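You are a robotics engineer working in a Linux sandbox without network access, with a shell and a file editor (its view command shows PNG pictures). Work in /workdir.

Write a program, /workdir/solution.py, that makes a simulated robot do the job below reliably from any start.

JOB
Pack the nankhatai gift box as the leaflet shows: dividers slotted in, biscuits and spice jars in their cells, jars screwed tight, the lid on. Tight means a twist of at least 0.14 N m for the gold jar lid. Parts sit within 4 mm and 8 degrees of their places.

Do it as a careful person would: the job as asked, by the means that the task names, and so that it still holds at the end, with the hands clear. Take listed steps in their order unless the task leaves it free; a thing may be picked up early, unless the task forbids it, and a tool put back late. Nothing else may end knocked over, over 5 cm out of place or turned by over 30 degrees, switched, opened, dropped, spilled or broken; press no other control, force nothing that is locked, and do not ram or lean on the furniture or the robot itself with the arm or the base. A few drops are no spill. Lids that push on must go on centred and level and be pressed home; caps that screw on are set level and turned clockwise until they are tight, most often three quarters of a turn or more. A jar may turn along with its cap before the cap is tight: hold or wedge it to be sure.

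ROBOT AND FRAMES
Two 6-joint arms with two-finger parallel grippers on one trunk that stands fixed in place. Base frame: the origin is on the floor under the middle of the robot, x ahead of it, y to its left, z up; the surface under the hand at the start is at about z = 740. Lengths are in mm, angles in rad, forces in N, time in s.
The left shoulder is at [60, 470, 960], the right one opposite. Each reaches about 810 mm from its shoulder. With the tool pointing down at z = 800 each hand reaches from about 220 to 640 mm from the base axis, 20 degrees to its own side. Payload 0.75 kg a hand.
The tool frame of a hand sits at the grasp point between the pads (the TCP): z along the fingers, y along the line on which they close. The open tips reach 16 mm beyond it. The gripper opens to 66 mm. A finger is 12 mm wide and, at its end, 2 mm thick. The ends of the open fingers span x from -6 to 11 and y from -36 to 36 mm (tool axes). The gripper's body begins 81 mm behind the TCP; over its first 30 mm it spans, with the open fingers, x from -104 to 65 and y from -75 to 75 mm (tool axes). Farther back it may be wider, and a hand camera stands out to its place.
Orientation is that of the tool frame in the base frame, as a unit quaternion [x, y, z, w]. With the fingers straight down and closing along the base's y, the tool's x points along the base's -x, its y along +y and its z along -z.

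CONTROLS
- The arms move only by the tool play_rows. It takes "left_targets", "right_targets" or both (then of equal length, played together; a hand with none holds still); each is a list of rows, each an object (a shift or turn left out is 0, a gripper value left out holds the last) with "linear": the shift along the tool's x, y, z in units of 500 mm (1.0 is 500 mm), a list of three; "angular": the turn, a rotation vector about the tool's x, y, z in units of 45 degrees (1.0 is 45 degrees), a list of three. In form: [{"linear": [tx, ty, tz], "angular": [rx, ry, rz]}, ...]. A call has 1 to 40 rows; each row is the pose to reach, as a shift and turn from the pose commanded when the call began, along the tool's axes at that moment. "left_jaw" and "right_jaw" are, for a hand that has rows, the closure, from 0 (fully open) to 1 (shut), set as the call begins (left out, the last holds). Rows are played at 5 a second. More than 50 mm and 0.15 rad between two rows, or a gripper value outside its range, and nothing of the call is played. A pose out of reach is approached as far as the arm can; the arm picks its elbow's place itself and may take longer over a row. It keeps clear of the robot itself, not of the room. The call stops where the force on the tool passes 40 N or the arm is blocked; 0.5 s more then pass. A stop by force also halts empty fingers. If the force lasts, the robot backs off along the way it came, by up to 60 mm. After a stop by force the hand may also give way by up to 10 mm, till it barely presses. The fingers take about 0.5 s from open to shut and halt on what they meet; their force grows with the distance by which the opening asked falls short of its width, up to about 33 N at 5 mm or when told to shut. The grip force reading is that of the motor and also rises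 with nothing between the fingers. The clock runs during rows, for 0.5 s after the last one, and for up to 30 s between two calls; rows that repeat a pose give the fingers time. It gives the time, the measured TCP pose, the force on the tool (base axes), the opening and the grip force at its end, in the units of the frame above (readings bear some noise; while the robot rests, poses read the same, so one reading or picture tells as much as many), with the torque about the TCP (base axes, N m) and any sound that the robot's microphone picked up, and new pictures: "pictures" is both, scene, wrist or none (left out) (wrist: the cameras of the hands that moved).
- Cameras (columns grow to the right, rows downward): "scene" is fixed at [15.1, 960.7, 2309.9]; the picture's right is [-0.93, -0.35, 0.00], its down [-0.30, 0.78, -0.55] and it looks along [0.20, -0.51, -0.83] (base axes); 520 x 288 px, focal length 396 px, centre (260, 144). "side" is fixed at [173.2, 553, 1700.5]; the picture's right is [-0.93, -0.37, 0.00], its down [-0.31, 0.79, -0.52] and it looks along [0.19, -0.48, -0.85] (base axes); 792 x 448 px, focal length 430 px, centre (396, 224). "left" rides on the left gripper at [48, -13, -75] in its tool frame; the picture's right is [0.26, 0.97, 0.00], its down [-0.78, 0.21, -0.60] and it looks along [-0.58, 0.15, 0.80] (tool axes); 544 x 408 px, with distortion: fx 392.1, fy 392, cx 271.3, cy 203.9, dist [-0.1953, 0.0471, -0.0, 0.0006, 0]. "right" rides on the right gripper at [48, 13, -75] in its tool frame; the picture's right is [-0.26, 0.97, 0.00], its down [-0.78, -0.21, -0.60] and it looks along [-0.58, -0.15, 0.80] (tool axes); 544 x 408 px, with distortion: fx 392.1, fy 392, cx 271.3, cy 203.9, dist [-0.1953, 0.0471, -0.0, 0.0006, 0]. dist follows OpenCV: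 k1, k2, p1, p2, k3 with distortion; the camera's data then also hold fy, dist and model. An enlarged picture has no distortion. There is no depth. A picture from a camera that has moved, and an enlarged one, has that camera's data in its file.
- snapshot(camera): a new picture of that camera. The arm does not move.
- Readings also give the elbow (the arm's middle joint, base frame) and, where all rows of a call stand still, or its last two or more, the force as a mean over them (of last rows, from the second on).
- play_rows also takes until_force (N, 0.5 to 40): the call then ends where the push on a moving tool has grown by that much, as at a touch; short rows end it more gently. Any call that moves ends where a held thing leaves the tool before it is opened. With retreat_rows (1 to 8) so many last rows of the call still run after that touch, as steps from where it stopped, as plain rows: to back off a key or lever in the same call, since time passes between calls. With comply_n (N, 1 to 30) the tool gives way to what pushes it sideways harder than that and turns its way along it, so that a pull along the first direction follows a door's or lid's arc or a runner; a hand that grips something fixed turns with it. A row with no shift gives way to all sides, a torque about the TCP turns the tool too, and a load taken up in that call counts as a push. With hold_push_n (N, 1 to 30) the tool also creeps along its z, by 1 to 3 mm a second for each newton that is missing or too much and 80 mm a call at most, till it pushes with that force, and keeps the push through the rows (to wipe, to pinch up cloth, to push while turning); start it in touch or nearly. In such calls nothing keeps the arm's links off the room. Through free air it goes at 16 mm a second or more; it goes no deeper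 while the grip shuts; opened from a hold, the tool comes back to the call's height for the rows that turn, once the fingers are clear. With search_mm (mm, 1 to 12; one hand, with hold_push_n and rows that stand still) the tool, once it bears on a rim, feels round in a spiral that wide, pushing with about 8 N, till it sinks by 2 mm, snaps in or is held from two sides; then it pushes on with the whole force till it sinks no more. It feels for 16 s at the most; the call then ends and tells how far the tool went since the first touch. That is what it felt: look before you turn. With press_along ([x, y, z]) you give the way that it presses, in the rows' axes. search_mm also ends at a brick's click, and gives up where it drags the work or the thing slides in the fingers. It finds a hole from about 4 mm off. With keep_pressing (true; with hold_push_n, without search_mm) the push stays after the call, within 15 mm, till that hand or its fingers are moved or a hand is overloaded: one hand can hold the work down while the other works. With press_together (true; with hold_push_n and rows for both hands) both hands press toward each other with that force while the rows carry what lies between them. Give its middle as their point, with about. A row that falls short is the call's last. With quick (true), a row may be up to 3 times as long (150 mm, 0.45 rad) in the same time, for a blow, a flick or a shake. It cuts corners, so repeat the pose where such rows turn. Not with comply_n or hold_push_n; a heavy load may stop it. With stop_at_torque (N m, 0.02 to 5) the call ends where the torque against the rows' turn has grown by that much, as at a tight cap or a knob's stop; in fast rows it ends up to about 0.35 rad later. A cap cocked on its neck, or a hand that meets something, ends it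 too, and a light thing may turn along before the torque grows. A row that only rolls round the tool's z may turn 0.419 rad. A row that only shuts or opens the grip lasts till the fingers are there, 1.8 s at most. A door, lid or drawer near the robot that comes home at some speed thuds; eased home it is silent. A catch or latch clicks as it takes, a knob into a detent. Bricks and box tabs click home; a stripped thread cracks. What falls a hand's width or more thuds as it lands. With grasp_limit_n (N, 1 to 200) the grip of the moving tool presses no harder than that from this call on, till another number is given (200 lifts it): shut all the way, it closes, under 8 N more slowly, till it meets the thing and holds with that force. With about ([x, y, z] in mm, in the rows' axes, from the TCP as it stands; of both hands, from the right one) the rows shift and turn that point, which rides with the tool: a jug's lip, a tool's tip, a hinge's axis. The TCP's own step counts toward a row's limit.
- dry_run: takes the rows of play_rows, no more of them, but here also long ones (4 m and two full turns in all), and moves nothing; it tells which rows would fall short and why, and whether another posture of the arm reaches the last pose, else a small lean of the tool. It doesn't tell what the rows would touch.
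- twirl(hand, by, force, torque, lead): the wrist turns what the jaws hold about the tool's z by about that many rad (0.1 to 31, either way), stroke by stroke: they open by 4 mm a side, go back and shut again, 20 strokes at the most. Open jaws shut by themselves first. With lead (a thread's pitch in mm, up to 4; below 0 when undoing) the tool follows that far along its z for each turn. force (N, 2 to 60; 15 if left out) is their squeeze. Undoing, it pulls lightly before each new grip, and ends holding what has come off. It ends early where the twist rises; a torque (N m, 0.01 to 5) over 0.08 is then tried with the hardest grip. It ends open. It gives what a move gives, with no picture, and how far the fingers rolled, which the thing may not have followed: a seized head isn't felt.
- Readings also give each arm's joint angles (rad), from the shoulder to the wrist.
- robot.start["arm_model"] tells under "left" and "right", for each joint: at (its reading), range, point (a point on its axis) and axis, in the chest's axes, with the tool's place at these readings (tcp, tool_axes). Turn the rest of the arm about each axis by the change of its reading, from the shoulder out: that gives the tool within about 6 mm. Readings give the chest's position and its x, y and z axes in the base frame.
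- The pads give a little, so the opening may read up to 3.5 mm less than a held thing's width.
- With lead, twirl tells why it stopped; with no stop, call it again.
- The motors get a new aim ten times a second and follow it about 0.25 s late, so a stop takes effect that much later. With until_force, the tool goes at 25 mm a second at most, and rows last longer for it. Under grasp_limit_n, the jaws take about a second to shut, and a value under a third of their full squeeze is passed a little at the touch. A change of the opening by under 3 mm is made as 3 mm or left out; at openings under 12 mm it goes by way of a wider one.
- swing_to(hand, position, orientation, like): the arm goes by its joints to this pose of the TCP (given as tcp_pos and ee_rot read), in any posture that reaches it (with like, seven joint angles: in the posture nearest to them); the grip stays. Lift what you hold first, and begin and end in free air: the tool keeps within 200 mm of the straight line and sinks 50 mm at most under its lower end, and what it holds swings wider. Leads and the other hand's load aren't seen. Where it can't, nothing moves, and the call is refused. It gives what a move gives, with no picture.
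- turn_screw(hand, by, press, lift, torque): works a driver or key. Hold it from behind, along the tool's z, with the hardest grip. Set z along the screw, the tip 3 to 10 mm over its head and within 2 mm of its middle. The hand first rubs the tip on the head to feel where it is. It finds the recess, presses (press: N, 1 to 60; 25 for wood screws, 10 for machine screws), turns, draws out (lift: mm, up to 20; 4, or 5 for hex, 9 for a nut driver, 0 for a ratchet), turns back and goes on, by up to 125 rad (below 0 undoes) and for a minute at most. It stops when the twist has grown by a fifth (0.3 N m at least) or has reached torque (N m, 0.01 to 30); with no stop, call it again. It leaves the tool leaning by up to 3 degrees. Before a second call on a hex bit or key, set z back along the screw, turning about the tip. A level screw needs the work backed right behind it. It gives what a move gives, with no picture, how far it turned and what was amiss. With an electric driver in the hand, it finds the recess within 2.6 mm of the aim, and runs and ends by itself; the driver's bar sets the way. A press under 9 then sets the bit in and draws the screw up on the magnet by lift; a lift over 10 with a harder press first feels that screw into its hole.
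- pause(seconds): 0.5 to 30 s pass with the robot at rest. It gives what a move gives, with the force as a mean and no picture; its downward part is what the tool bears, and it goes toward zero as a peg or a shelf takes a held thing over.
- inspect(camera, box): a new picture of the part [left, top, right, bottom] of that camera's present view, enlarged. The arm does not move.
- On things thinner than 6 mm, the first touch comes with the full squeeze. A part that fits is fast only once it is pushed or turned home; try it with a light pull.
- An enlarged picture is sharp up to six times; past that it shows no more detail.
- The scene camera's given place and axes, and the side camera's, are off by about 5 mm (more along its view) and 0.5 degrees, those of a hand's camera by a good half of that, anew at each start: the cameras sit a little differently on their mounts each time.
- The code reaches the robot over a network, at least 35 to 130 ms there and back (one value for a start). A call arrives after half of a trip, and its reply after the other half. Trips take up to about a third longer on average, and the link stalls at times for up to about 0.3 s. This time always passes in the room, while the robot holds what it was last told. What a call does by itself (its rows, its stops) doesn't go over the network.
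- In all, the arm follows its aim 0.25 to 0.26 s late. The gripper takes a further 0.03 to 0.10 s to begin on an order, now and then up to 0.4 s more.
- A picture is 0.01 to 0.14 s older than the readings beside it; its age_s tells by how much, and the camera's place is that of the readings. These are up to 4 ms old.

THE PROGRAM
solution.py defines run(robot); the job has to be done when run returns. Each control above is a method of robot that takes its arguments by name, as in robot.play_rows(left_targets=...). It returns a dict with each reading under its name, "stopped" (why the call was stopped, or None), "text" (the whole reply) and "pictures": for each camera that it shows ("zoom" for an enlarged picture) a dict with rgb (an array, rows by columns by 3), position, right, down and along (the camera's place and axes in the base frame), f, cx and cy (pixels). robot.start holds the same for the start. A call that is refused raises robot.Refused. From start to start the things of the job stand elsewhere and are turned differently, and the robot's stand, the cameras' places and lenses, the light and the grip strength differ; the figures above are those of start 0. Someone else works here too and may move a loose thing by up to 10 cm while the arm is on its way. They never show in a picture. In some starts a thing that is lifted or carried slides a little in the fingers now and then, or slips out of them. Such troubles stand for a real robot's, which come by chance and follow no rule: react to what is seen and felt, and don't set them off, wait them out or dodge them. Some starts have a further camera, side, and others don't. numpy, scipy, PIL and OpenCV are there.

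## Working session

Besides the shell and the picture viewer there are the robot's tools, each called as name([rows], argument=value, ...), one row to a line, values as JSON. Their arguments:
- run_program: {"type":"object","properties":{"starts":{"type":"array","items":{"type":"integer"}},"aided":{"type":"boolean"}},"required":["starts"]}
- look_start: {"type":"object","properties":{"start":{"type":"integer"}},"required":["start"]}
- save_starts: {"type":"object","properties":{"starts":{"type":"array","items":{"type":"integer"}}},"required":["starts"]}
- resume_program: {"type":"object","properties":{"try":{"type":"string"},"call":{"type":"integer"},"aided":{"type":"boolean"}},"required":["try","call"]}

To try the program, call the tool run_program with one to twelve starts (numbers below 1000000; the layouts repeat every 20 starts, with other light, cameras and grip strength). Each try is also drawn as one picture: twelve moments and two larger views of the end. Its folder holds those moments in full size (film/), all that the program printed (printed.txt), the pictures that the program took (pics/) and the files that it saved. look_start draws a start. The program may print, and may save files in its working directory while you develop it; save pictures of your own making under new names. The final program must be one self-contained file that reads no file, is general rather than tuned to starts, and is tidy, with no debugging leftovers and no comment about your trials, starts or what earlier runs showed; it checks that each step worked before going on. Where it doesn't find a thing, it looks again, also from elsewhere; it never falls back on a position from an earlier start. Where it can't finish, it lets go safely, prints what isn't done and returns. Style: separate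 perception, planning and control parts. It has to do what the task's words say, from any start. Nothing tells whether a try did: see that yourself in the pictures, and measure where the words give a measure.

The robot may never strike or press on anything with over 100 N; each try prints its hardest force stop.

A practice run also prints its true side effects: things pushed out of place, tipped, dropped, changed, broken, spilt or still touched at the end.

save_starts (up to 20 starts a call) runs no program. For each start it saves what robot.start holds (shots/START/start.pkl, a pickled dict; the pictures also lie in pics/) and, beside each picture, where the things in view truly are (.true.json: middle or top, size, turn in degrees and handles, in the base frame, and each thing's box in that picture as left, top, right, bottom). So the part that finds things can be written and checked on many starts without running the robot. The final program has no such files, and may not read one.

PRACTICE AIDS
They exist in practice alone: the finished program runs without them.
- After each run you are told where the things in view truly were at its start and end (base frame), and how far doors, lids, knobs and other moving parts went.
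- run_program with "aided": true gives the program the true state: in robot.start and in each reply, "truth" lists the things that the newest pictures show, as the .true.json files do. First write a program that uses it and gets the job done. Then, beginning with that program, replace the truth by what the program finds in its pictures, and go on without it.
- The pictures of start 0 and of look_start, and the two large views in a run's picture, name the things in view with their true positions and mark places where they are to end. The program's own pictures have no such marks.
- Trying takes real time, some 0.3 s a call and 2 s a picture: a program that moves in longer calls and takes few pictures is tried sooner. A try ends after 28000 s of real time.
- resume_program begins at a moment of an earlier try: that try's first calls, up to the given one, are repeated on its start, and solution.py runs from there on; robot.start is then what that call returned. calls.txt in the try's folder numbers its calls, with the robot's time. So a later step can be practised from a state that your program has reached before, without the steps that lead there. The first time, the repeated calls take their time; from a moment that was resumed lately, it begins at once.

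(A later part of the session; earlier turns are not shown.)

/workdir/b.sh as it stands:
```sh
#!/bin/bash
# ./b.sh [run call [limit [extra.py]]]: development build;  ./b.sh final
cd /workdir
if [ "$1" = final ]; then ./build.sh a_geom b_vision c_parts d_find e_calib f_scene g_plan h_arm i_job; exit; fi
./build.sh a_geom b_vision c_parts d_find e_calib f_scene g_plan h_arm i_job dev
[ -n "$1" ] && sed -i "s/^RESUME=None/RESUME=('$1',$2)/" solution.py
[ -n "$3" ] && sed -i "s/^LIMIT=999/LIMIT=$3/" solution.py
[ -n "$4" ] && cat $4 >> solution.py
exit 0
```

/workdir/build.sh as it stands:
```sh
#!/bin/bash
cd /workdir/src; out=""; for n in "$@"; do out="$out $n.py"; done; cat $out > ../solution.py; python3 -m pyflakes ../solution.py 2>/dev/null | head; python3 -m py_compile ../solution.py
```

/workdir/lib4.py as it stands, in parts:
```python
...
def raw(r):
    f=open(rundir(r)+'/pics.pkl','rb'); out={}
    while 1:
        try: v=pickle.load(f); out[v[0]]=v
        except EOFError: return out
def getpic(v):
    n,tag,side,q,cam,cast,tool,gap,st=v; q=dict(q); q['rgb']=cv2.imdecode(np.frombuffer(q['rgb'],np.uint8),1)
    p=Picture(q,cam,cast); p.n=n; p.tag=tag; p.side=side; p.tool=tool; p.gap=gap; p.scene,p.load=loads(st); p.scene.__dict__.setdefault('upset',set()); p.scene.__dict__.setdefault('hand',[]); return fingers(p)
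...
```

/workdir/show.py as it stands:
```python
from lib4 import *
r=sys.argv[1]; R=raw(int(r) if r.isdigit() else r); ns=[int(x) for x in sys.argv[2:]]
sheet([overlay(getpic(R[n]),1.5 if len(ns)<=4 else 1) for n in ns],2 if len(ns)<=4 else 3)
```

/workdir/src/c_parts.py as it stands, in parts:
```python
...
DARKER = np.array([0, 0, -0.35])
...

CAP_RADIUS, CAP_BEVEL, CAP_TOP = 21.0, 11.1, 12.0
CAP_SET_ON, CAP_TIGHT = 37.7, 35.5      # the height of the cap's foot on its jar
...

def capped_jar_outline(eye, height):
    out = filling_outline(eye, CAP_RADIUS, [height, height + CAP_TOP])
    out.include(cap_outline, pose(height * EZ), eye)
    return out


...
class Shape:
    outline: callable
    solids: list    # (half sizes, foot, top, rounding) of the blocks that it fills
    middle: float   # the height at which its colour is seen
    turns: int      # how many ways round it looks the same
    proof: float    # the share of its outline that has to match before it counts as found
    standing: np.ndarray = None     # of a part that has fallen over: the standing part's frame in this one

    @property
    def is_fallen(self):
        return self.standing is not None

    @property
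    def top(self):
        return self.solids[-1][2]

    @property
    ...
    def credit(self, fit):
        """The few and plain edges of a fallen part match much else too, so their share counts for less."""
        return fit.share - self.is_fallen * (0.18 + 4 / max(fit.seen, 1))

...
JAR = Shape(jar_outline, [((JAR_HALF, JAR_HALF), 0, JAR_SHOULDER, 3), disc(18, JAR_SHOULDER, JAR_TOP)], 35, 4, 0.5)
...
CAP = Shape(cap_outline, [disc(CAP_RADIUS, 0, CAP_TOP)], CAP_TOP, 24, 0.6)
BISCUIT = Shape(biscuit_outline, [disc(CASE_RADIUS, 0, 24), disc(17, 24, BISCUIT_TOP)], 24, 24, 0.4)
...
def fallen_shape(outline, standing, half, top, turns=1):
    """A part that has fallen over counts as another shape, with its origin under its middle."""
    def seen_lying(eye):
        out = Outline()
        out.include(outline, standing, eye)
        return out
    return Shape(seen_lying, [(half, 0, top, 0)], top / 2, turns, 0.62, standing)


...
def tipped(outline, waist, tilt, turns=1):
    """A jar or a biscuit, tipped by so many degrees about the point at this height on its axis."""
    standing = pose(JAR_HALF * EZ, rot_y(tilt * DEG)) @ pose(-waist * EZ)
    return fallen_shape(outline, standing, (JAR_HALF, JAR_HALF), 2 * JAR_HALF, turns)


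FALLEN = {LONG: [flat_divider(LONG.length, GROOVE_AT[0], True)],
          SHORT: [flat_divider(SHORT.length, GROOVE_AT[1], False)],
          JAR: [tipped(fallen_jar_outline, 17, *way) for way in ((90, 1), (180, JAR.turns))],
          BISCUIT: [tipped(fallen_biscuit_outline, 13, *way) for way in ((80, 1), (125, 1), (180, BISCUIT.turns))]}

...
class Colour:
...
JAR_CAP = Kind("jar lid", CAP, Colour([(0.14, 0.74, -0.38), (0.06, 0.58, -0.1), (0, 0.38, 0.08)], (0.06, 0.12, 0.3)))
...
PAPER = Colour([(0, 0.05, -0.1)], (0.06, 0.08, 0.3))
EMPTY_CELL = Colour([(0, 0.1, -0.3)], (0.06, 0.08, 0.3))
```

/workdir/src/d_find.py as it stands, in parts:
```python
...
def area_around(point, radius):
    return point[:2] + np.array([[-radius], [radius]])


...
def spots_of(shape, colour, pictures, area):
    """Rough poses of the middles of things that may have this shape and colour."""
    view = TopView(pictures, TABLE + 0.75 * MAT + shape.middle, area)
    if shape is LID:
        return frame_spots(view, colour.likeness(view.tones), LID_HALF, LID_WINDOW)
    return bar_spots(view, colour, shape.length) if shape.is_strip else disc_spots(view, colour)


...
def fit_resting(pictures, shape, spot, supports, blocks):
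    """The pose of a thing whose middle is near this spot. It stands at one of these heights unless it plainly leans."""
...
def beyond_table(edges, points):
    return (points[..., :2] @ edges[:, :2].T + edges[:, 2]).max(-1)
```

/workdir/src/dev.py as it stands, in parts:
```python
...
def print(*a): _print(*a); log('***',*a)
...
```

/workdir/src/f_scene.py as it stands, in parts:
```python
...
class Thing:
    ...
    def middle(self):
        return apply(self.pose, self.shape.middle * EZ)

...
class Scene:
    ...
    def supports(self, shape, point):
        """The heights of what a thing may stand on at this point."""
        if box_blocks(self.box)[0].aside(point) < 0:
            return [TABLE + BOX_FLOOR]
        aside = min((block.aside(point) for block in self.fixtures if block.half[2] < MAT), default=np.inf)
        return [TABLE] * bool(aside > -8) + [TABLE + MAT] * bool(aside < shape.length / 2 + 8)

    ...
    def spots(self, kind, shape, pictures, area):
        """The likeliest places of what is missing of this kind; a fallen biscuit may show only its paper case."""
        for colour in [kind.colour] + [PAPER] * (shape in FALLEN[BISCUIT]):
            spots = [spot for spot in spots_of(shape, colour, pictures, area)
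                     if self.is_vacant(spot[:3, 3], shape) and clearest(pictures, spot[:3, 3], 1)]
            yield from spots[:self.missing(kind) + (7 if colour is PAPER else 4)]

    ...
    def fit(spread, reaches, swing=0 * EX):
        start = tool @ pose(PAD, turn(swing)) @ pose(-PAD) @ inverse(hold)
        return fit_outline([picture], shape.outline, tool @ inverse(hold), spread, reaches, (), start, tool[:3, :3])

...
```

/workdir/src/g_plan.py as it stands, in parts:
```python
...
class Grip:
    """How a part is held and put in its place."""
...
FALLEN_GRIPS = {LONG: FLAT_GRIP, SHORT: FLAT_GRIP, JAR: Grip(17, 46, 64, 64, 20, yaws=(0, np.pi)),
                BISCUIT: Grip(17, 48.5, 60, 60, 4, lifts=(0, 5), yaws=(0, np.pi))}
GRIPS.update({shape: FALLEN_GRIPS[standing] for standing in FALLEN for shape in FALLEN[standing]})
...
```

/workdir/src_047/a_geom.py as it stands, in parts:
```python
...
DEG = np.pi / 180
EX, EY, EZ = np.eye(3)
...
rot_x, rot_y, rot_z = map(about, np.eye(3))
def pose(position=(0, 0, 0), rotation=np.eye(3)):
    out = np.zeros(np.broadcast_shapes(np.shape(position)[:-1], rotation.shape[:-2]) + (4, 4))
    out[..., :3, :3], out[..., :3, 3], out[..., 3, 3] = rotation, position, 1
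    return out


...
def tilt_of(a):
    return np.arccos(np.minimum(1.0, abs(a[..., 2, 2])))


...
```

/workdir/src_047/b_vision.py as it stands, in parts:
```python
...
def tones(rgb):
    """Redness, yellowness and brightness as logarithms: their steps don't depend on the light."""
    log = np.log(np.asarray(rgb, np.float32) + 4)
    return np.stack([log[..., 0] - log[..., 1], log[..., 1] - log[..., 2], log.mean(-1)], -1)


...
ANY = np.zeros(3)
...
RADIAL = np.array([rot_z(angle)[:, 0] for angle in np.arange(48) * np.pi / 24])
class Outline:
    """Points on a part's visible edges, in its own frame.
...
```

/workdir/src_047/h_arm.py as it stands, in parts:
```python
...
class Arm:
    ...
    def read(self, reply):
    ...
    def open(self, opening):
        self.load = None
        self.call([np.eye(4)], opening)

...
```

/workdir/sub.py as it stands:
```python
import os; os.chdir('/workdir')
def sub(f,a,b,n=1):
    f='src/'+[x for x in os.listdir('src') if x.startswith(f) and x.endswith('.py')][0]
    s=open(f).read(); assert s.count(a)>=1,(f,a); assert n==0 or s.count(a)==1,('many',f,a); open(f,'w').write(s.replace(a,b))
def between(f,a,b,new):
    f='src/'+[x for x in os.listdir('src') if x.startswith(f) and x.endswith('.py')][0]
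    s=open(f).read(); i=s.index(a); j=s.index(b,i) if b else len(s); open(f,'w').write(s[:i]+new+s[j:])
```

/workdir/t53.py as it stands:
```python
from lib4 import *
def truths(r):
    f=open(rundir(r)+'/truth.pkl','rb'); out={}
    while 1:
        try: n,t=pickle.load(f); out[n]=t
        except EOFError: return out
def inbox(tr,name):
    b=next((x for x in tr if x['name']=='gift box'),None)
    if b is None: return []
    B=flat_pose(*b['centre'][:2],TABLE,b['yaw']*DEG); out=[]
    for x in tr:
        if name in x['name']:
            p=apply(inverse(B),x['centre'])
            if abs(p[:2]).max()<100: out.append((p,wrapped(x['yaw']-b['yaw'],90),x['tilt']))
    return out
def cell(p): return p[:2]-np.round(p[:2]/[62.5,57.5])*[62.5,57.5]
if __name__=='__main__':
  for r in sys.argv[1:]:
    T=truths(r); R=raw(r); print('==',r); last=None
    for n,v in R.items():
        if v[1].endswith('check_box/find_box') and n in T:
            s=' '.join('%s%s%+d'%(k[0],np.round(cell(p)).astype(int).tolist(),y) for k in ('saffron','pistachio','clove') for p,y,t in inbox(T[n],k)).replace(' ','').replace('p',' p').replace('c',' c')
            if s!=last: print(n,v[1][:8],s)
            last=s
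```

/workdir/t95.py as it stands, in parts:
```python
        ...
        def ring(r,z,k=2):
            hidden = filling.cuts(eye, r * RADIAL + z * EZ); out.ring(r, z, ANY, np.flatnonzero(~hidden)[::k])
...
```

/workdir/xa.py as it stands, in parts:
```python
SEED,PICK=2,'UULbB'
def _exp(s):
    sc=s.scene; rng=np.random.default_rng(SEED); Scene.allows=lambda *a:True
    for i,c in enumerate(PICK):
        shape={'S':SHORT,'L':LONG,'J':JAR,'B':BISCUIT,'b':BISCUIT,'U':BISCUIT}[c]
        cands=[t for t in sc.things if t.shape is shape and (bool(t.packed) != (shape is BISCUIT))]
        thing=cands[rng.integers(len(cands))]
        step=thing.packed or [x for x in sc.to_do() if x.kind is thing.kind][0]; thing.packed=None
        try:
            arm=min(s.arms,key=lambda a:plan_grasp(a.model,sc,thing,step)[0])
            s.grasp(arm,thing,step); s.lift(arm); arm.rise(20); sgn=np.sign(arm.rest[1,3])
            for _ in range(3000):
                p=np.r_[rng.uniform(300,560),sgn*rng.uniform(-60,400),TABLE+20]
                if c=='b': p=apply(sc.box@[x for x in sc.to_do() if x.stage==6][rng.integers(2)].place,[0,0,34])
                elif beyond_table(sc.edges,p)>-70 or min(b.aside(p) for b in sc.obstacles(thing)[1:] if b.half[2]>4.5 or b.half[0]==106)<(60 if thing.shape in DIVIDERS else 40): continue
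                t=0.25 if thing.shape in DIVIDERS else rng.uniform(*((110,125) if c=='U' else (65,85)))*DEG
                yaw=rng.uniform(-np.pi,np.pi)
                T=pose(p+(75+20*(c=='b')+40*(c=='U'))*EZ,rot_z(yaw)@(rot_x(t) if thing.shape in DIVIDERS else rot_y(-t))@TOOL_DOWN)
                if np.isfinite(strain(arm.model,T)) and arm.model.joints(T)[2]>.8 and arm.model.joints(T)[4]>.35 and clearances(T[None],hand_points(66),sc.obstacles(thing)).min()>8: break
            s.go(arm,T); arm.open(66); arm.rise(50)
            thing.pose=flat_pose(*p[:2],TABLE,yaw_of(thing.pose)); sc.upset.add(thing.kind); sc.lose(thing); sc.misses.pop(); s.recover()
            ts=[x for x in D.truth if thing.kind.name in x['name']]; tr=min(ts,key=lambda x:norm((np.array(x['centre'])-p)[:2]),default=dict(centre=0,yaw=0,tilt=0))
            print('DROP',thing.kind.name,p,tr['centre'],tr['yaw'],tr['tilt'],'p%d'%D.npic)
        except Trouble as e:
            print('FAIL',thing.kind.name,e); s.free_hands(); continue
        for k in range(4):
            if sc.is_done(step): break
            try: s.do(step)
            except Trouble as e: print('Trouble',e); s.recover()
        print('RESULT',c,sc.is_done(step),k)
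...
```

```bash
cd /workdir; cat > e.py <<'E'
from sub import *
sub('c_','''def capped_jar_outline(eye, height):''','''def upturned_cap_outline(eye):
    """The rim of a cap that lies open side up, and the dark wall within it on the far side."""
    out = Outline()
    near, far = RADIAL @ eye > CAP_RADIUS + 0.2 * eye[2], RADIAL @ eye < CAP_INSIDE - 0.15 * eye[2]
    out.ring(CAP_RADIUS - 0.3, CAP_TOP, ANY, slice(0, None, 2))
    out.ring(CAP_RADIUS, 0.9, ANY, np.flatnonzero(near)[::2])
    out.ring(CAP_INSIDE, CAP_TOP, -DARKER, far)
    out.ring(CAP_INSIDE, 3.0, DARKER, far)
    return out


def capped_jar_outline(eye, height):''')
sub('c_','CAP_RADIUS, CAP_BEVEL, CAP_TOP = 21.0, 11.1, 12.0','CAP_RADIUS, CAP_INSIDE, CAP_BEVEL, CAP_TOP = 21.0, 18.0, 11.1, 12.0')
sub('c_','''    standing: np.ndarray = None     # of a part that has fallen over: the standing part's frame in this one
''','''    standing: np.ndarray = None     # of a part that has fallen over: the standing part's frame in this one
    handicap: float = 0.0           # by how much its share counts for less than that of the standing part
''')
sub('c_','''        """The few and plain edges of a fallen part match much else too, so their share counts for less."""
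        return fit.share - self.is_fallen * (0.18 + 4 / max(fit.seen, 1))''','''        return fit.share - self.handicap - 4 * self.is_fallen / max(fit.seen, 1)''')
sub('c_','''    """A part that has fallen over counts as another shape, with its origin under its middle."""
''','''    """A part that has fallen over counts as another shape, with its origin under its middle.

    Its few and plain edges match much else too, hence the handicap.
    """
''')
sub('c_','top / 2, turns, 0.62, standing)','top / 2, turns, 0.62, standing, 0.18)')
sub('c_','''          BISCUIT: [tipped(''','''          CAP: [replace(CAP, outline=upturned_cap_outline, standing=pose(CAP_TOP * EZ, rot_y(np.pi)), handicap=-0.33)],
          BISCUIT: [tipped(''')
sub('g_','''                BISCUIT: Grip(17, 48.5, 60, 60, 4, lifts=(0, 5), yaws=(0, np.pi))}''','''                CAP: Grip(1, 42, 56, 56, 20), BISCUIT: Grip(17, 48.5, 60, 60, 4, lifts=(0, 5), yaws=(0, np.pi))}''')
E
python3 e.py; grep -n "FALLEN%d" -r src/dev.py lib4.py | wc -l
python3 - <<'E'
s=open('/workdir/xa.py').read()
s=s.replace("'U':BISCUIT}","'U':BISCUIT,'C':CAP,'c':CAP,'j':JAR}").replace("(shape is BISCUIT))]","(shape in (BISCUIT,CAP)))]")
s=s.replace("if c=='U' else","if c in 'UC' else").replace("40*(c=='U')","40*(c in 'UC')")
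s=s.replace("if c=='b': p=","if c in 'bcj': p=").replace("20*(c=='b')","20*(c in 'bcj')").replace("beyond_table(sc.edges,p)>-70","beyond_table(sc.edges,p)>-150")
s=s.replace("SEED,PICK=2,'UULbB'","SEED,PICK=4,'CCcj'")
open('/workdir/xa.py','w').write(s)
E
./b.sh 046_start209 246 999 xa.py
```

```text
2
```

resume_program(try="046_start209", call=246, aided=true)

```text
start 209: the program ran to its end; ended at 650 s after 98 calls; force stops 0; side effects: none; picture: runs/054_start209/film.png
truly, at the start (base frame, mm): gift box middle [495.0, 24.0, 753.0], turned -88.0 degrees; long divider middle [480.0, 300.0, 758.0], turned -90.0 degrees; long divider middle [520.0, 300.0, 758.0], turned -90.0 degrees; short divider middle [560.0, 300.0, 758.0], turned -90.0 degrees; short divider middle [600.0, 300.0, 758.0], turned -90.0 degrees; square saffron jar middle [394.0, 353.0, 770.0], turned 165.0 degrees; square pistachio jar middle [400.0, 185.0, 770.0], turned 169.0 degrees; square clove jar middle [435.0, 446.0, 766.0], turned -164.0 degrees; cardamom biscuit case middle [401.0, -239.0, 764.0], turned -92.0 degrees; rose biscuit case middle [334.0, -155.0, 764.0], turned -92.0 degrees; cocoa biscuit case middle [401.0, -324.0, 764.0], turned -93.0 degrees; cocoa biscuit case middle [404.0, -157.0, 764.0], turned -92.0 degrees; rose biscuit case middle [426.0, -434.0, 756.0], turned -32.0 degrees; cardamom biscuit case middle [331.0, -236.0, 764.0], turned -92.0 degrees; gift box lid middle [546.0, -244.0, 786.0], turned -92.0 degrees; gold jar lid middle [298.0, 364.0, 754.0], turned 140.0 degrees
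truly, at the end (base frame, mm): gift box middle [379.0, 43.0, 753.0], turned -99.0 degrees; long divider middle [350.0, 48.0, 756.0], turned -99.0 degrees; long divider middle [407.0, 39.0, 756.0], turned -99.0 degrees; short divider middle [383.0, 74.0, 756.0], turned -9.0 degrees; short divider middle [374.0, 12.0, 756.0], turned -9.0 degrees; square saffron jar middle [390.0, 102.0, 768.0], turned 172.0 degrees; square pistachio jar middle [380.0, 45.0, 768.0], turned 171.0 degrees; square clove jar middle [369.0, -18.0, 768.0], turned 81.0 degrees; cardamom biscuit case middle [401.0, -239.0, 764.0], turned -92.0 degrees; rose biscuit case middle [334.0, -155.0, 764.0], turned -92.0 degrees; cocoa biscuit case middle [401.0, -324.0, 764.0], turned -93.0 degrees; cocoa biscuit case middle [404.0, -157.0, 764.0], turned -92.0 degrees; rose biscuit case middle [426.0, -434.0, 756.0], turned -32.0 degrees; cardamom biscuit case middle [331.0, -236.0, 764.0], turned -92.0 degrees; gift box lid middle [546.0, -244.0, 786.0], turned -92.0 degrees; gold jar lid middle [390.0, 102.0, 790.0], turned 102.0 degrees
DROP jar lid [548.6 355.5 760. ] 0 0 0 p78
RESULT C True 1
DROP jar lid [447.9 372.3 760. ] [390.0, 102.0, 790.0] 102.0 0 p90
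RESULT C True 1
Traceback (most recent call last):
  File "solution.py", line 2535, in _work
    try: work(s)
         ~~~~^^^
  File "solution.py", line 2601, in _exp
    thing=cands[rng.integers(len(cands))]
                ~~~~~~~~~~~~^^^^^^^^^^^^
  File "numpy/random/_generator.pyx", line 677, in numpy.random._generator.Generator.integers
  File "numpy/random/_bounded_integers.pyx", line 1334, in numpy.random._bounded_integers._rand_int64
ValueError: high <= 0

Giving up: high <= 0.
Not done: lid on the clove jar; saffron jar screwed tight; pistachio jar screwed tight; clove jar screwed tight; cocoa biscuit in its place; rose biscuit in its place; cardamom biscuit in its place; cardamom biscuit in its place; rose biscuit in its place; cocoa biscuit in its place; box lid in its place.
```

```bash
cd /workdir; grep -v "in box.*jar" runs/054_start209/dev.txt | cut -c1-170 | head -120
```

```text
  locate left jar lid [320.3 222.7 748.3]
  p73 resting 57/61 [-6.9 1.1 -1.0 -0.0 -0.0 -0.1] z 747.3
  p74 refit jar lid 55/55 [-0.6 -0.3 1.0 -0.3 0.1 -0.0] 
     move c251 [-0.3 -0.9 0.6 -0.1 -0.2 0.0] e2.07 tilt 0 gap 59.8
     move c252 [-1.3 0.1 -1.2 0.1 0.2 -0.1] e2.07 tilt 0 gap 59.8
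     shut c253 40.9 [-0.1 0.2 -0.2 0.2 0.0 0.0]
     move c254 [-0.0 1.1 -1.2 0.4 0.4 -0.1] e2.06 tilt 0 gap 40.9
  p75 box 458/638 w0.63 [0.3 -0.1 0.0 -0.1 -0.0 0.0] 
  p78 stock [] missing ['jar lid']
*** DROP jar lid [548.6 355.5 760. ] 0 0 0 p78
STEP 7 lid on the saffron jar call 271 t 525 real 83
  p79 box 352/480 w0.60 [-0.8 -0.1 -0.2 -0.1 0.2 0.1] 
  locate left jar lid [285.3 366.7 747.6]
  p80 resting 60/62 [-7.3 0.1 -1.2 1.5 3.6 0.2] z 746.4
  p80 resting* 24/54 [-3.4 -0.5 -13.8 -43.6 -47.3 18.2] z 740.5
  p81 resting 117/123 [-0.8 0.3 1.8 0.8 4.8 0.4] z 748.3
  p81 resting* 59/157 [-1.1 0.4 1.3 -5.9 -0.4 -179.9] z 747.8
  p81 refit jar lid 57/60 [-0.1 -0.1 0.3 -0.1 0.0 0.0] 
     move c278 [0.2 -1.3 0.3 0.1 -0.1 -0.1] e2.51 tilt 1 gap 59.8
     move c279 [-0.6 -0.3 -0.1 -0.6 0.2 0.1] e2.52 tilt 1 gap 59.8
     shut c280 40.9 [0.1 0.6 -0.1 0.3 -0.0 0.1]
     move c281 [0.7 0.7 -1.1 0.1 -0.3 0.0] e2.51 tilt 2 gap 40.9
  p82 held 22/46 39/46 39/46 39/46 [-0.4 0.4 -0.3 -0.1 -5.1 -0.0] 
  p82 box 207/275 w0.68 [-0.1 0.1 -0.3 -0.1 0.1 -0.1] 
  p83 held 41/46 41/46 41/46 41/46 [-0.0 0.0 0.1 -0.0 0.0 0.0] 
  p83 box 202/270 w0.68 [0.1 0.1 -0.1 -0.0 -0.0 0.1] 
     move c286 [0.8 -1.3 1.4 -0.5 -0.2 -0.0] e1.47 tilt 1 gap 40.9
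     move c287 [-2.2 2.4 -1.9 0.6 0.7 -0.1] e1.47 tilt 1 gap 40.9
     move c288 [0.1 0.7 -1.6 0.2 0.1 0.0] e1.47 tilt 1 gap 40.9
     move c289 [1.7 -1.7 4.5 -0.6 -0.6 0.4] e1.47 tilt 1 gap 40.9
     press 2.5 [0.1 -0.5 5.5 -0.2 -0.3 0.4] [-0.1, 1.1, 2.0]
     wiggle [2.2 -2.3 2.4 -0.4 -0.4 0.3]
     press 2.5 [1.1 -1.4 4.4 -0.3 -0.1 0.3] [-0.3, 0.0, 2.0]
  lower 4.4 [1.1 -1.5 4.4 -0.3 -0.1 0.3]
  p84 box 453/627 w0.63 [0.4 -0.4 0.0 -0.1 0.0 -0.0] 
*** RESULT C True 1
  locate left jar lid [357.2 284.4 747.7]
  p85 resting 54/61 [-7.9 1.1 -0.9 -0.0 -0.0 0.0] z 746.8
  p85 resting* 30/74 [-8.1 1.1 -1.7 -0.9 -1.9 -0.1] z 746.1
  p86 resting 105/116 [-0.3 0.0 0.5 -0.0 -0.0 -0.1] z 747.3
  p86 resting* 54/149 [-0.6 0.2 0.0 1.1 -2.3 -149.8] z 746.9
  p86 refit jar lid 54/55 [-0.2 -0.0 0.2 -0.1 -0.3 0.0] 
     move c302 [1.5 -0.0 0.5 0.0 -0.0 0.2] e2.11 tilt 0 gap 59.8
     move c303 [0.1 0.7 -1.1 -0.1 -0.2 -0.2] e2.12 tilt 0 gap 59.8
     shut c304 40.6 [-0.3 0.3 -0.8 0.2 0.1 0.1]
     move c305 [-1.1 -0.1 -1.7 0.2 0.3 -0.4] e2.12 tilt 0 gap 40.6
   !! 309 None ['heard: thud']
  p87 box 453/624 w0.64 [0.1 -0.2 -0.0 -0.1 0.0 -0.0] 
  p90 stock [('jar li', 441, 429, 746, 19)] missing ['jar lid']
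*** DROP jar lid [447.9 372.3 760. ] [390.0, 102.0, 790.0] 102.0 0 p90
STEP 8 lid on the pistachio jar call 322 t 610 real 229
  p91 box 376/439 w0.77 [0.1 -0.3 0.1 -0.1 0.2 0.1] 
  locate left jar lid [441.4 429.2 746.3]
  p92 resting 65/65 [0.2 -0.3 -0.5 -19.7 -0.5 2.5] z 745.8
  p92 resting* 31/76 [0.5 -0.6 -1.8 -18.8 2.5 28.1] z 744.5
  p93 resting 110/113 [-0.9 0.1 1.4 -20.0 0.2 -0.0] z 747.3
  p93 resting* 56/150 [-1.0 -0.2 0.7 -19.8 -1.6 -1.7] z 746.6
  p93 refit jar lid 47/48 [-0.1 -0.3 -0.4 -0.5 -0.0 0.0] 
     move c329 [-1.2 0.1 -0.0 -0.0 0.0 -0.1] e1.90 tilt 10 gap 59.5
     move c330 [0.6 2.7 0.4 0.0 0.3 0.0] e1.89 tilt 10 gap 59.5
     shut c331 40.6 [1.3 -0.9 -0.2 -0.1 -0.3 0.6]
     move c332 [0.7 -1.2 -1.5 0.1 -0.4 0.3] e1.89 tilt 10 gap 40.6
  p94 held 35/35 34/39 35/35 34/39 [-1.0 0.4 -0.0 0.0 0.0 0.0] 
  p94 box 319/372 w0.80 [-0.5 0.6 0.0 -0.3 0.1 0.2] 
     move c335 [0.9 0.2 0.8 0.1 -0.0 -0.2] e1.03 tilt 12 gap 40.6
     move c336 [0.9 0.3 0.1 0.1 -0.0 -0.0] e1.04 tilt 12 gap 40.6
     press 2.5 [0.6 1.0 -0.3 0.1 -0.0 -0.0] [-4.9, 6.7, 5.9]
     press 2.5 [0.6 0.9 -0.5 0.1 0.1 -0.0] [-6.8, 8.1, 10.0]
  lower -0.5 [0.5 1.0 -0.5 0.1 0.1 -0.0]
  p95 box 436/600 w0.64 [0.4 -0.3 -0.1 -0.1 0.0 -0.1] 
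*** RESULT C True 1
*** Traceback (most recent call last):
  File "solution.py", line 2535, in _work
    try: work(s)
         ~~~~^^^
  File "solution.py", line 2601, in _exp
    thing=cands[rng.integers(len(cands))]
                ~~~~~~~~~~~~^^^^^^^^^^^^
  File "numpy/random/_generator.pyx", line 677, in numpy.random._generator.Generator.integers
  File "numpy/random/_bounded_integers.pyx", line 1334, in numpy.random._bounded_integers._rand_int64
ValueError: high <= 0

*** Giving up: high <= 0.
*** Not done: lid on the clove jar; saffron jar screwed tight; pistachio jar screwed tight; clove jar screwed tight; cocoa biscuit in its place; rose biscuit in its place
END calls 344 pics 95 t 650 real 309
```

```bash
cd /workdir; python3 show.py 54 76 77 78 88 89 90
```

```text
(no output)
```

View /workdir/v/o.png

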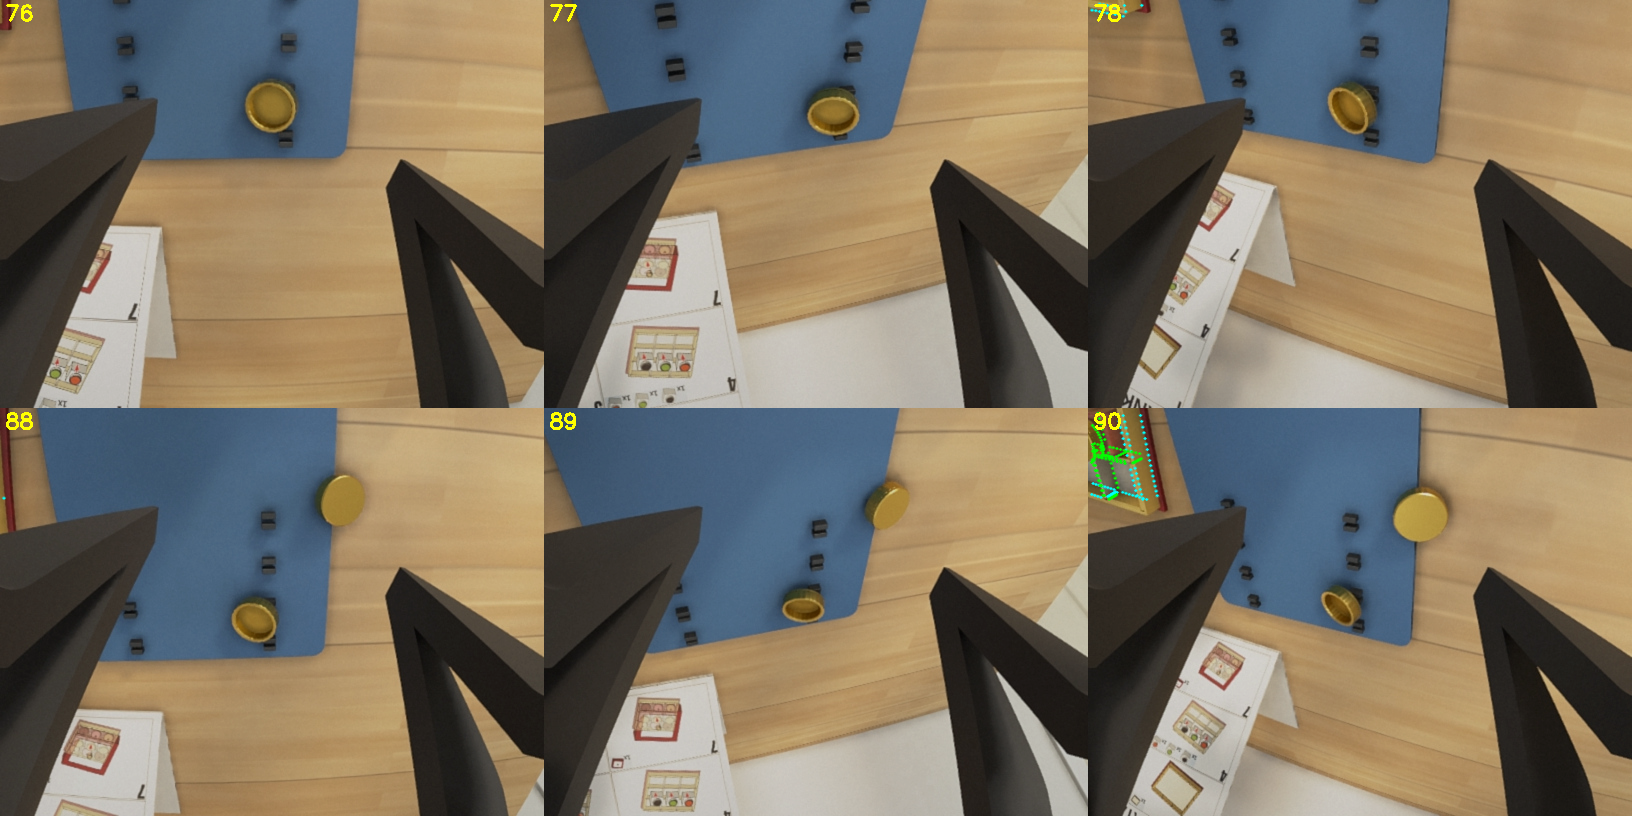

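```bash
cd /workdir; cat > t98.py <<'E'
from t53 import *
np.set_printoptions(precision=2)
R=raw(54); P=[getpic(R[n]) for n in (76,77,78)]; sc=P[0].scene
for p,(u,v) in zip(P,((270,106),(289,112),(262,108))):
    yy,xx=np.mgrid[:408,:544]; m=np.hypot(xx-u,yy-v)<18; print(np.percentile(p.tones[m],(15,50,85),axis=0).tolist().__repr__()[:0],np.percentile(p.tones[m],(15,50,85),axis=0))
sh=FALLEN[CAP][0]
for col in (JAR_CAP.colour,Colour([(0.18,0.95,-0.85)],(0.1,0.3,0.5))):
    S=spots_of(sh,col,P,area_around(np.array([548,355.]),170)); print([s[:3,3] for s in S])
    for s in S[:2]:
        for shape in (CAP,sh):
            f=fit_resting(P,shape,s,sc.supports(shape,s[:3,3]),[]); print('   ',f.matched,f.seen,f.pose[:3,3],tilt_of(f.pose)/DEG)
E
python3 t98.py
```

```text
 [[ 0.17  0.83 -0.83]
 [ 0.18  0.85 -0.65]
 [ 0.2   0.9  -0.56]]
 [[ 0.18  0.81 -1.06]
 [ 0.2   0.86 -0.65]
 [ 0.28  1.29 -0.54]]
 [[ 0.18  0.76 -1.16]
 [ 0.26  1.06 -0.77]
 [ 0.32  1.54 -0.6 ]]
[]
[array([548., 359., 758.])]
    176 196 [548.12 361.39 754.28] 16.808370100214397
    178 234 [547.55 362.73 753.52] 20.12730466893966
```

```bash
cd /workdir; cat > e.py <<'E'
from sub import *
sub('c_','''EMPTY_CELL = ''','''SHADED_GOLD = Colour([(0.18, 0.95, -0.85)], (0.1, 0.3, 0.5))
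EMPTY_CELL = ''')
sub('f_','''        """The likeliest places of what is missing of this kind; a fallen biscuit may show only its paper case."""
        for colour in [kind.colour] + [PAPER] * (shape in FALLEN[BISCUIT]):
''','''        """The likeliest places of what is missing of this kind.

        After a fall, a biscuit may show only its paper case and a cap may look darker.
        """
        colours = [kind.colour] + [PAPER] * (shape in FALLEN[BISCUIT])
        for colour in colours + [SHADED_GOLD] * (kind in self.upset & {JAR_CAP}):
''')
E
python3 e.py; sed -i "s/SEED,PICK=4,'CCcj'/SEED,PICK=4,'CCj'/" xa.py;  sed -i "s/^        for k in range(4):/        lo=sc.loose(thing.kind); ns=[x for x in sc.to_do() if x.kind is thing.kind]\n        for k in range(4):/" xa.py; ./b.sh 046_start209 246 999 xa.py
```

```text
(no output)
```

resume_program(try="046_start209", call=246, aided=true)

```text
start 209: the program ran to its end; ended at 900 s after 233 calls; force stops 0; side effects: none; picture: runs/055_start209/film.png
truly, at the start (base frame, mm): gift box middle [495.0, 24.0, 753.0], turned -88.0 degrees; long divider middle [480.0, 300.0, 758.0], turned -90.0 degrees; long divider middle [520.0, 300.0, 758.0], turned -90.0 degrees; short divider middle [560.0, 300.0, 758.0], turned -90.0 degrees; short divider middle [600.0, 300.0, 758.0], turned -90.0 degrees; square saffron jar middle [394.0, 353.0, 770.0], turned 165.0 degrees; square pistachio jar middle [400.0, 185.0, 770.0], turned 169.0 degrees; square clove jar middle [435.0, 446.0, 766.0], turned -164.0 degrees; cardamom biscuit case middle [401.0, -239.0, 764.0], turned -92.0 degrees; rose biscuit case middle [334.0, -155.0, 764.0], turned -92.0 degrees; cocoa biscuit case middle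 [401.0, -324.0, 764.0], turned -93.0 degrees; cocoa biscuit case middle [404.0, -157.0, 764.0], turned -92.0 degrees; rose biscuit case middle [426.0, -434.0, 756.0], turned -32.0 degrees; cardamom biscuit case middle [331.0, -236.0, 764.0], turned -92.0 degrees; gift box lid middle [546.0, -244.0, 786.0], turned -92.0 degrees; gold jar lid middle [298.0, 364.0, 754.0], turned 140.0 degrees
truly, at the end (base frame, mm): gift box middle [320.0, 17.0, 753.0], turned -72.0 degrees; long divider middle [293.0, 8.0, 756.0], turned -72.0 degrees; long divider middle [347.0, 26.0, 757.0], turned -72.0 degrees; short divider middle [310.0, 46.0, 757.0], turned 18.0 degrees; short divider middle [330.0, -13.0, 756.0], turned 18.0 degrees; square saffron jar middle [301.0, 74.0, 768.0], turned -163.0 degrees; square pistachio jar middle [321.0, 16.0, 768.0], turned -162.0 degrees; square clove jar middle [354.0, 93.0, 772.0], turned 171.0 degrees; cardamom biscuit case middle [401.0, -239.0, 764.0], turned -92.0 degrees; rose biscuit case middle [334.0, -155.0, 764.0], turned -92.0 degrees; cocoa biscuit case middle [401.0, -324.0, 764.0], turned -93.0 degrees; cocoa biscuit case middle [404.0, -157.0, 764.0], turned -92.0 degrees; rose biscuit case middle [426.0, -434.0, 756.0], turned -32.0 degrees; cardamom biscuit case middle [331.0, -236.0, 764.0], turned -92.0 degrees; gift box lid middle [546.0, -244.0, 786.0], turned -92.0 degrees; gold jar lid middle [321.0, 16.0, 790.0], turned -108.0 degrees
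DROP jar lid [548.6 355.5 760. ] 0 0 0 p78
RESULT C True 1
DROP jar lid [495.6 283.2 760. ] [489.0, 261.0, 754.0] 81.0 180 p95
RESULT C True 1
DROP clove jar [348.5  97.8 780.3] [354.0, 93.0, 772.0] 171.0 161 p110
Trouble the clove jar is out of reach
Trouble the left hand has no place to look from
Trouble the left hand has no place to look from
Trouble the left hand has no place to look from
RESULT j False 3
Not done: clove jar in its place; lid on the clove jar; saffron jar screwed tight; pistachio jar screwed tight; clove jar screwed tight; cocoa biscuit in its place; rose biscuit in its place; cardamom biscuit in its place; cardamom biscuit in its place; rose biscuit in its place; cocoa biscuit in its place; box lid in its place.
```

```bash
cd /workdir; grep -v "in box.*jar" runs/055_start209/dev.txt | grep -v "move c" | cut -c1-190 | sed -n '5,140p'; python3 show.py 55 83 108 111 112
```

```text
   !! 258 None ['heard: thud']
  p75 box 460/642 w0.63 [-0.1 -0.3 -0.1 -0.1 0.0 0.0] 
  p78 stock [('jar li*', 548, 365, 754, 22)] missing []
*** DROP jar lid [548.6 355.5 760. ] 0 0 0 p78
STEP 7 lid on the saffron jar call 271 t 525 real 72
  p79 box 358/482 w0.63 [-0.4 0.0 -0.1 -0.1 0.2 0.1] 
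  locate left jar lid [547.7 364.9 753.6]
  p80 resting 60/60 [0.7 -0.8 1.5 16.8 10.4 1.5] z 754.9
  p80 resting* 55/74 [0.4 0.0 -1.4 13.2 16.2 -29.4] z 752.1
  p81 resting 111/126 [-0.1 -1.0 3.6 15.9 11.0 -1.2] z 755.6
  p81 resting* 107/159 [-0.4 -0.4 2.2 -10.0 25.0 -146.8] z 754.3
  p81 refit jar lid 58/83 [0.4 -0.7 -0.9 0.7 -1.1 -0.5] 
     shut c280 40.9 [-0.7 0.4 -1.6 0.1 0.2 0.2]
  HANDOVER (array([378. , -33.1, 993.1]), 'z', array([ 29., -79.,  53.]), 'q', array([-0.9,  0.8,  1.7, -2.9,  1.5,  0.1]), 'taker', array([0.8, 0.4, 1.2, 0.3, 1.2, 0.2]))
  p83 offered 101/107 [-1.0 1.8 -0.0 -0.1 -0.4 -0.2]
  p84 offered 141/153 [0.2 -0.1 -0.4 -0.2 -0.1 -0.1]
     shut c291 40.9 [-0.0 0.2 -1.0 0.0 -0.1 -0.2]
SLIDE left [371.6  46.6] -98 -> [310.  20.] -70 8
  p85 box 461/636 w0.65 [0.8 -0.2 -0.1 -0.1 -0.0 -0.0] 
  p86 box 150/180 w0.76 [-0.4 -0.4 0.3 0.0 0.0 -0.1] 
     shut c300 7.7 [0.2 -0.0 -0.2 -0.1 0.1 0.2]
  p87 box 453/622 w0.70 [0.3 -0.3 -0.2 -0.1 -0.0 -0.6] 
  p88 held 39/42 40/41 40/41 31/35 [0.3 0.2 0.4 -0.0 0.0 0.0] 
  p88 box 262/326 w0.75 [0.7 0.0 -0.4 0.1 -0.2 0.1] 
     press 2.5 [0.4 0.1 0.7 0.2 0.3 -0.3] [5.3, 11.5, 9.9]
     press 2.5 [0.5 0.2 0.7 0.2 0.4 -0.3] [2.0, 5.1, 7.9]
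  lower 0.7 [0.4 0.3 0.7 0.2 0.4 -0.3]
  p89 box 419/573 w0.70 [-1.1 -0.3 -0.2 -0.2 -0.1 -0.0] 
*** RESULT C True 1
  locate left jar lid [285.3 366.7 747.6]
  p90 resting 61/62 [-8.0 0.2 -0.0 0.1 5.0 -0.0] z 747.6
  p90 resting* 24/54 [-4.8 -0.7 -11.7 -38.2 -52.7 20.8] z 742.8
  p91 resting 116/123 [-0.4 0.0 0.9 0.6 5.2 -0.4] z 748.5
  p91 resting* 59/155 [-0.7 0.1 0.3 -6.3 0.3 -179.9] z 747.9
  p91 refit jar lid 54/60 [-0.0 0.0 0.0 -0.4 -0.2 0.0] 
     shut c326 40.6 [-1.1 0.2 -0.2 0.0 0.1 0.2]
  p92 box 437/614 w0.68 [0.6 0.3 -0.3 -0.1 -0.0 -0.1] 
  p95 stock [('jar li*', 479, 267, 746, 3)] missing []
*** DROP jar lid [495.6 283.2 760. ] [489.0, 261.0, 754.0] 81.0 180 p95
STEP 8 lid on the pistachio jar call 343 t 668 real 336
  p96 box 429/504 w0.80 [-0.3 -0.4 -0.0 -0.2 0.1 -0.1] 
  locate left jar lid [478.5 266.7 746.3]
  p97 resting 47/48 [-0.3 -0.3 1.7 -0.0 -0.0 1.2] z 748.0
  p97 resting* 55/56 [-1.1 -0.3 2.0 -17.0 -5.7 149.2] z 748.6
  p98 resting 95/96 [0.7 0.1 0.2 0.0 -0.0 -0.0] z 748.5
  p98 resting* 94/132 [0.4 0.1 -1.9 -0.5 1.5 -30.0] z 746.4
  p98 refit jar lid 45/70 [0.0 -0.1 -0.2 0.1 -0.1 -0.0] 
  p99 resting 107/144 [0.0 -0.1 2.9 -0.0 0.0 0.4] z 749.1
  p99 resting* 117/206 [-0.4 -0.1 2.9 -1.2 6.3 -0.2] z 749.2
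  p99 refit jar lid 54/70 [-0.2 -0.3 0.5 1.2 -0.7 -0.1] 
     shut c354 40.6 [0.6 -1.2 0.1 -0.1 0.4 0.1]
  HANDOVER (array([430.8, -33.4, 997.4]), 'z', array([-14., -83.,  53.]), 'q', array([-0.7,  1. ,  1.2, -2.3,  1.5,  2.7]), 'taker', array([0.8, 0.4, 1.1, 0.1, 1.2, 0.8]))
  p101 offered 96/103 [-1.2 -1.4 1.4 5.3 -0.9 0.9]
  p102 offered 137/152 [0.1 -0.1 0.4 1.0 -0.6 -0.0]
     shut c366 40.6 [-0.1 -0.3 1.3 -0.2 -0.1 0.1]
  p103 held 35/43 28/34 34/44 27/34 [-0.6 0.1 0.0 0.0 0.0 0.0] 
  p103 box 267/316 w0.79 [0.3 0.6 0.2 -0.2 -0.0 -0.0] 
     press 2.5 [-0.3 -0.3 2.4 0.1 -0.3 -0.0] [0.8, -0.2, 1.8]
     wiggle [0.3 -0.1 1.7 0.5 -0.2 0.3]
     press 2.5 [0.1 -0.8 0.2 0.1 -0.1 0.3] [-5.4, -11.2, 3.0]
  lower 0.2 [0.1 -0.8 0.2 0.1 -0.1 0.3]
  p104 box 426/548 w0.73 [-0.4 0.1 -0.2 -0.1 -0.0 -0.0] 
*** RESULT C True 1
  locate right clove jar [332.1 -39.5 746.3]
  p105 resting 75/92 [1.1 1.0 -0.5 -0.0 0.0 -0.6] z 745.8
  p106 box 233/272 w0.81 [0.4 0.1 -0.1 -0.0 0.1 0.1] 
  p106 refit clove jar 70/84 [-1.3 -0.7 1.1 -0.4 0.8 2.0] 
     shut c390 45.1 [0.4 0.5 -0.1 0.1 -0.1 0.5]
  p107 box 434/607 w0.67 [-0.0 -0.5 -0.2 0.1 0.0 -0.0] 
  p110 stock [] missing ['clove jar']
*** DROP clove jar [348.5  97.8 780.3] [354.0, 93.0, 772.0] 171.0 161 p110
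STEP 6 clove jar in its place call 408 t 794 real 577
  p128 stock [('clove ', 694, -466, 742, 0)] missing []
  locate right clove jar [ 694.5 -465.9  742.3]
  p129 resting 34/80 [7.2 -4.8 -2.2 -0.0 -0.0 90.9] z 740.1
  p129 resting* 28/68 [6.3 -1.7 -5.3 18.0 9.6 10.1] z 750.4
  p129 resting* 17/36 [-2.2 0.1 -4.9 9.9 -6.4 7.4] z 749.8
  p130 resting 34/67 [2.9 4.7 -7.3 7.5 13.6 9.0] z 736.2
  p130 resting* 38/81 [3.3 5.4 -1.3 -20.9 -12.3 -69.2] z 754.7
  p130 resting* 32/59 [1.0 0.7 1.4 -16.1 13.6 -164.2] z 756.4
  p131 resting 51/172 [1.3 -1.0 -2.7 1.8 13.4 43.9] z 733.2
  p131 resting* 64/164 [6.7 5.7 -10.8 7.7 7.3 30.2] z 736.6
  p131 resting* 37/93 [-3.1 -1.1 6.1 14.8 0.7 74.5] z 753.7
  p131 refit clove jar 26/92 [-0.9 -0.0 -0.5 -3.2 2.3 1.4] BAD
  locate right clove jar [ 688.8 -457.4  736.2]
  p132 resting 35/81 [-0.1 -1.6 -2.2 12.8 1.5 7.3] z 733.7
  p132 resting* 37/50 [3.2 -1.5 -8.7 0.2 -4.5 30.2] z 738.4
  p132 resting* 29/59 [-3.6 3.2 8.1 5.7 13.3 -80.9] z 755.7
*** Trouble the clove jar is out of reach
  p133 box 433/628 w0.64 [-0.2 -0.7 -0.1 0.1 0.1 0.0] 
STEP 6 clove jar in its place call 460 t 882 real 721
  locate left clove jar [ 702.2 -462.2  738.4]
*** Trouble the left hand has no place to look from
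  p134 box 450/603 w0.71 [-0.1 0.5 0.0 0.1 0.1 0.0] 
STEP 6 clove jar in its place call 466 t 887 real 728
  locate left clove jar [ 702.2 -462.2  738.4]
*** Trouble the left hand has no place to look from
  p135 box 424/601 w0.66 [0.5 0.2 0.1 0.1 0.0 -0.0] 
STEP 6 clove jar in its place call 472 t 891 real 736
  locate left clove jar [ 702.2 -462.2  738.4]
*** Trouble the left hand has no place to look from
  p136 box 437/610 w0.67 [0.0 -0.5 -0.0 0.1 0.0 -0.0] 
*** RESULT j False 3
*** Not done: clove jar in its place; lid on the clove jar; saffron jar screwed tight; pistachio jar screwed tight; clove jar screwed tight; cocoa biscuit in its place; rose biscuit in its p
END calls 479 pics 136 t 900 real 749
```

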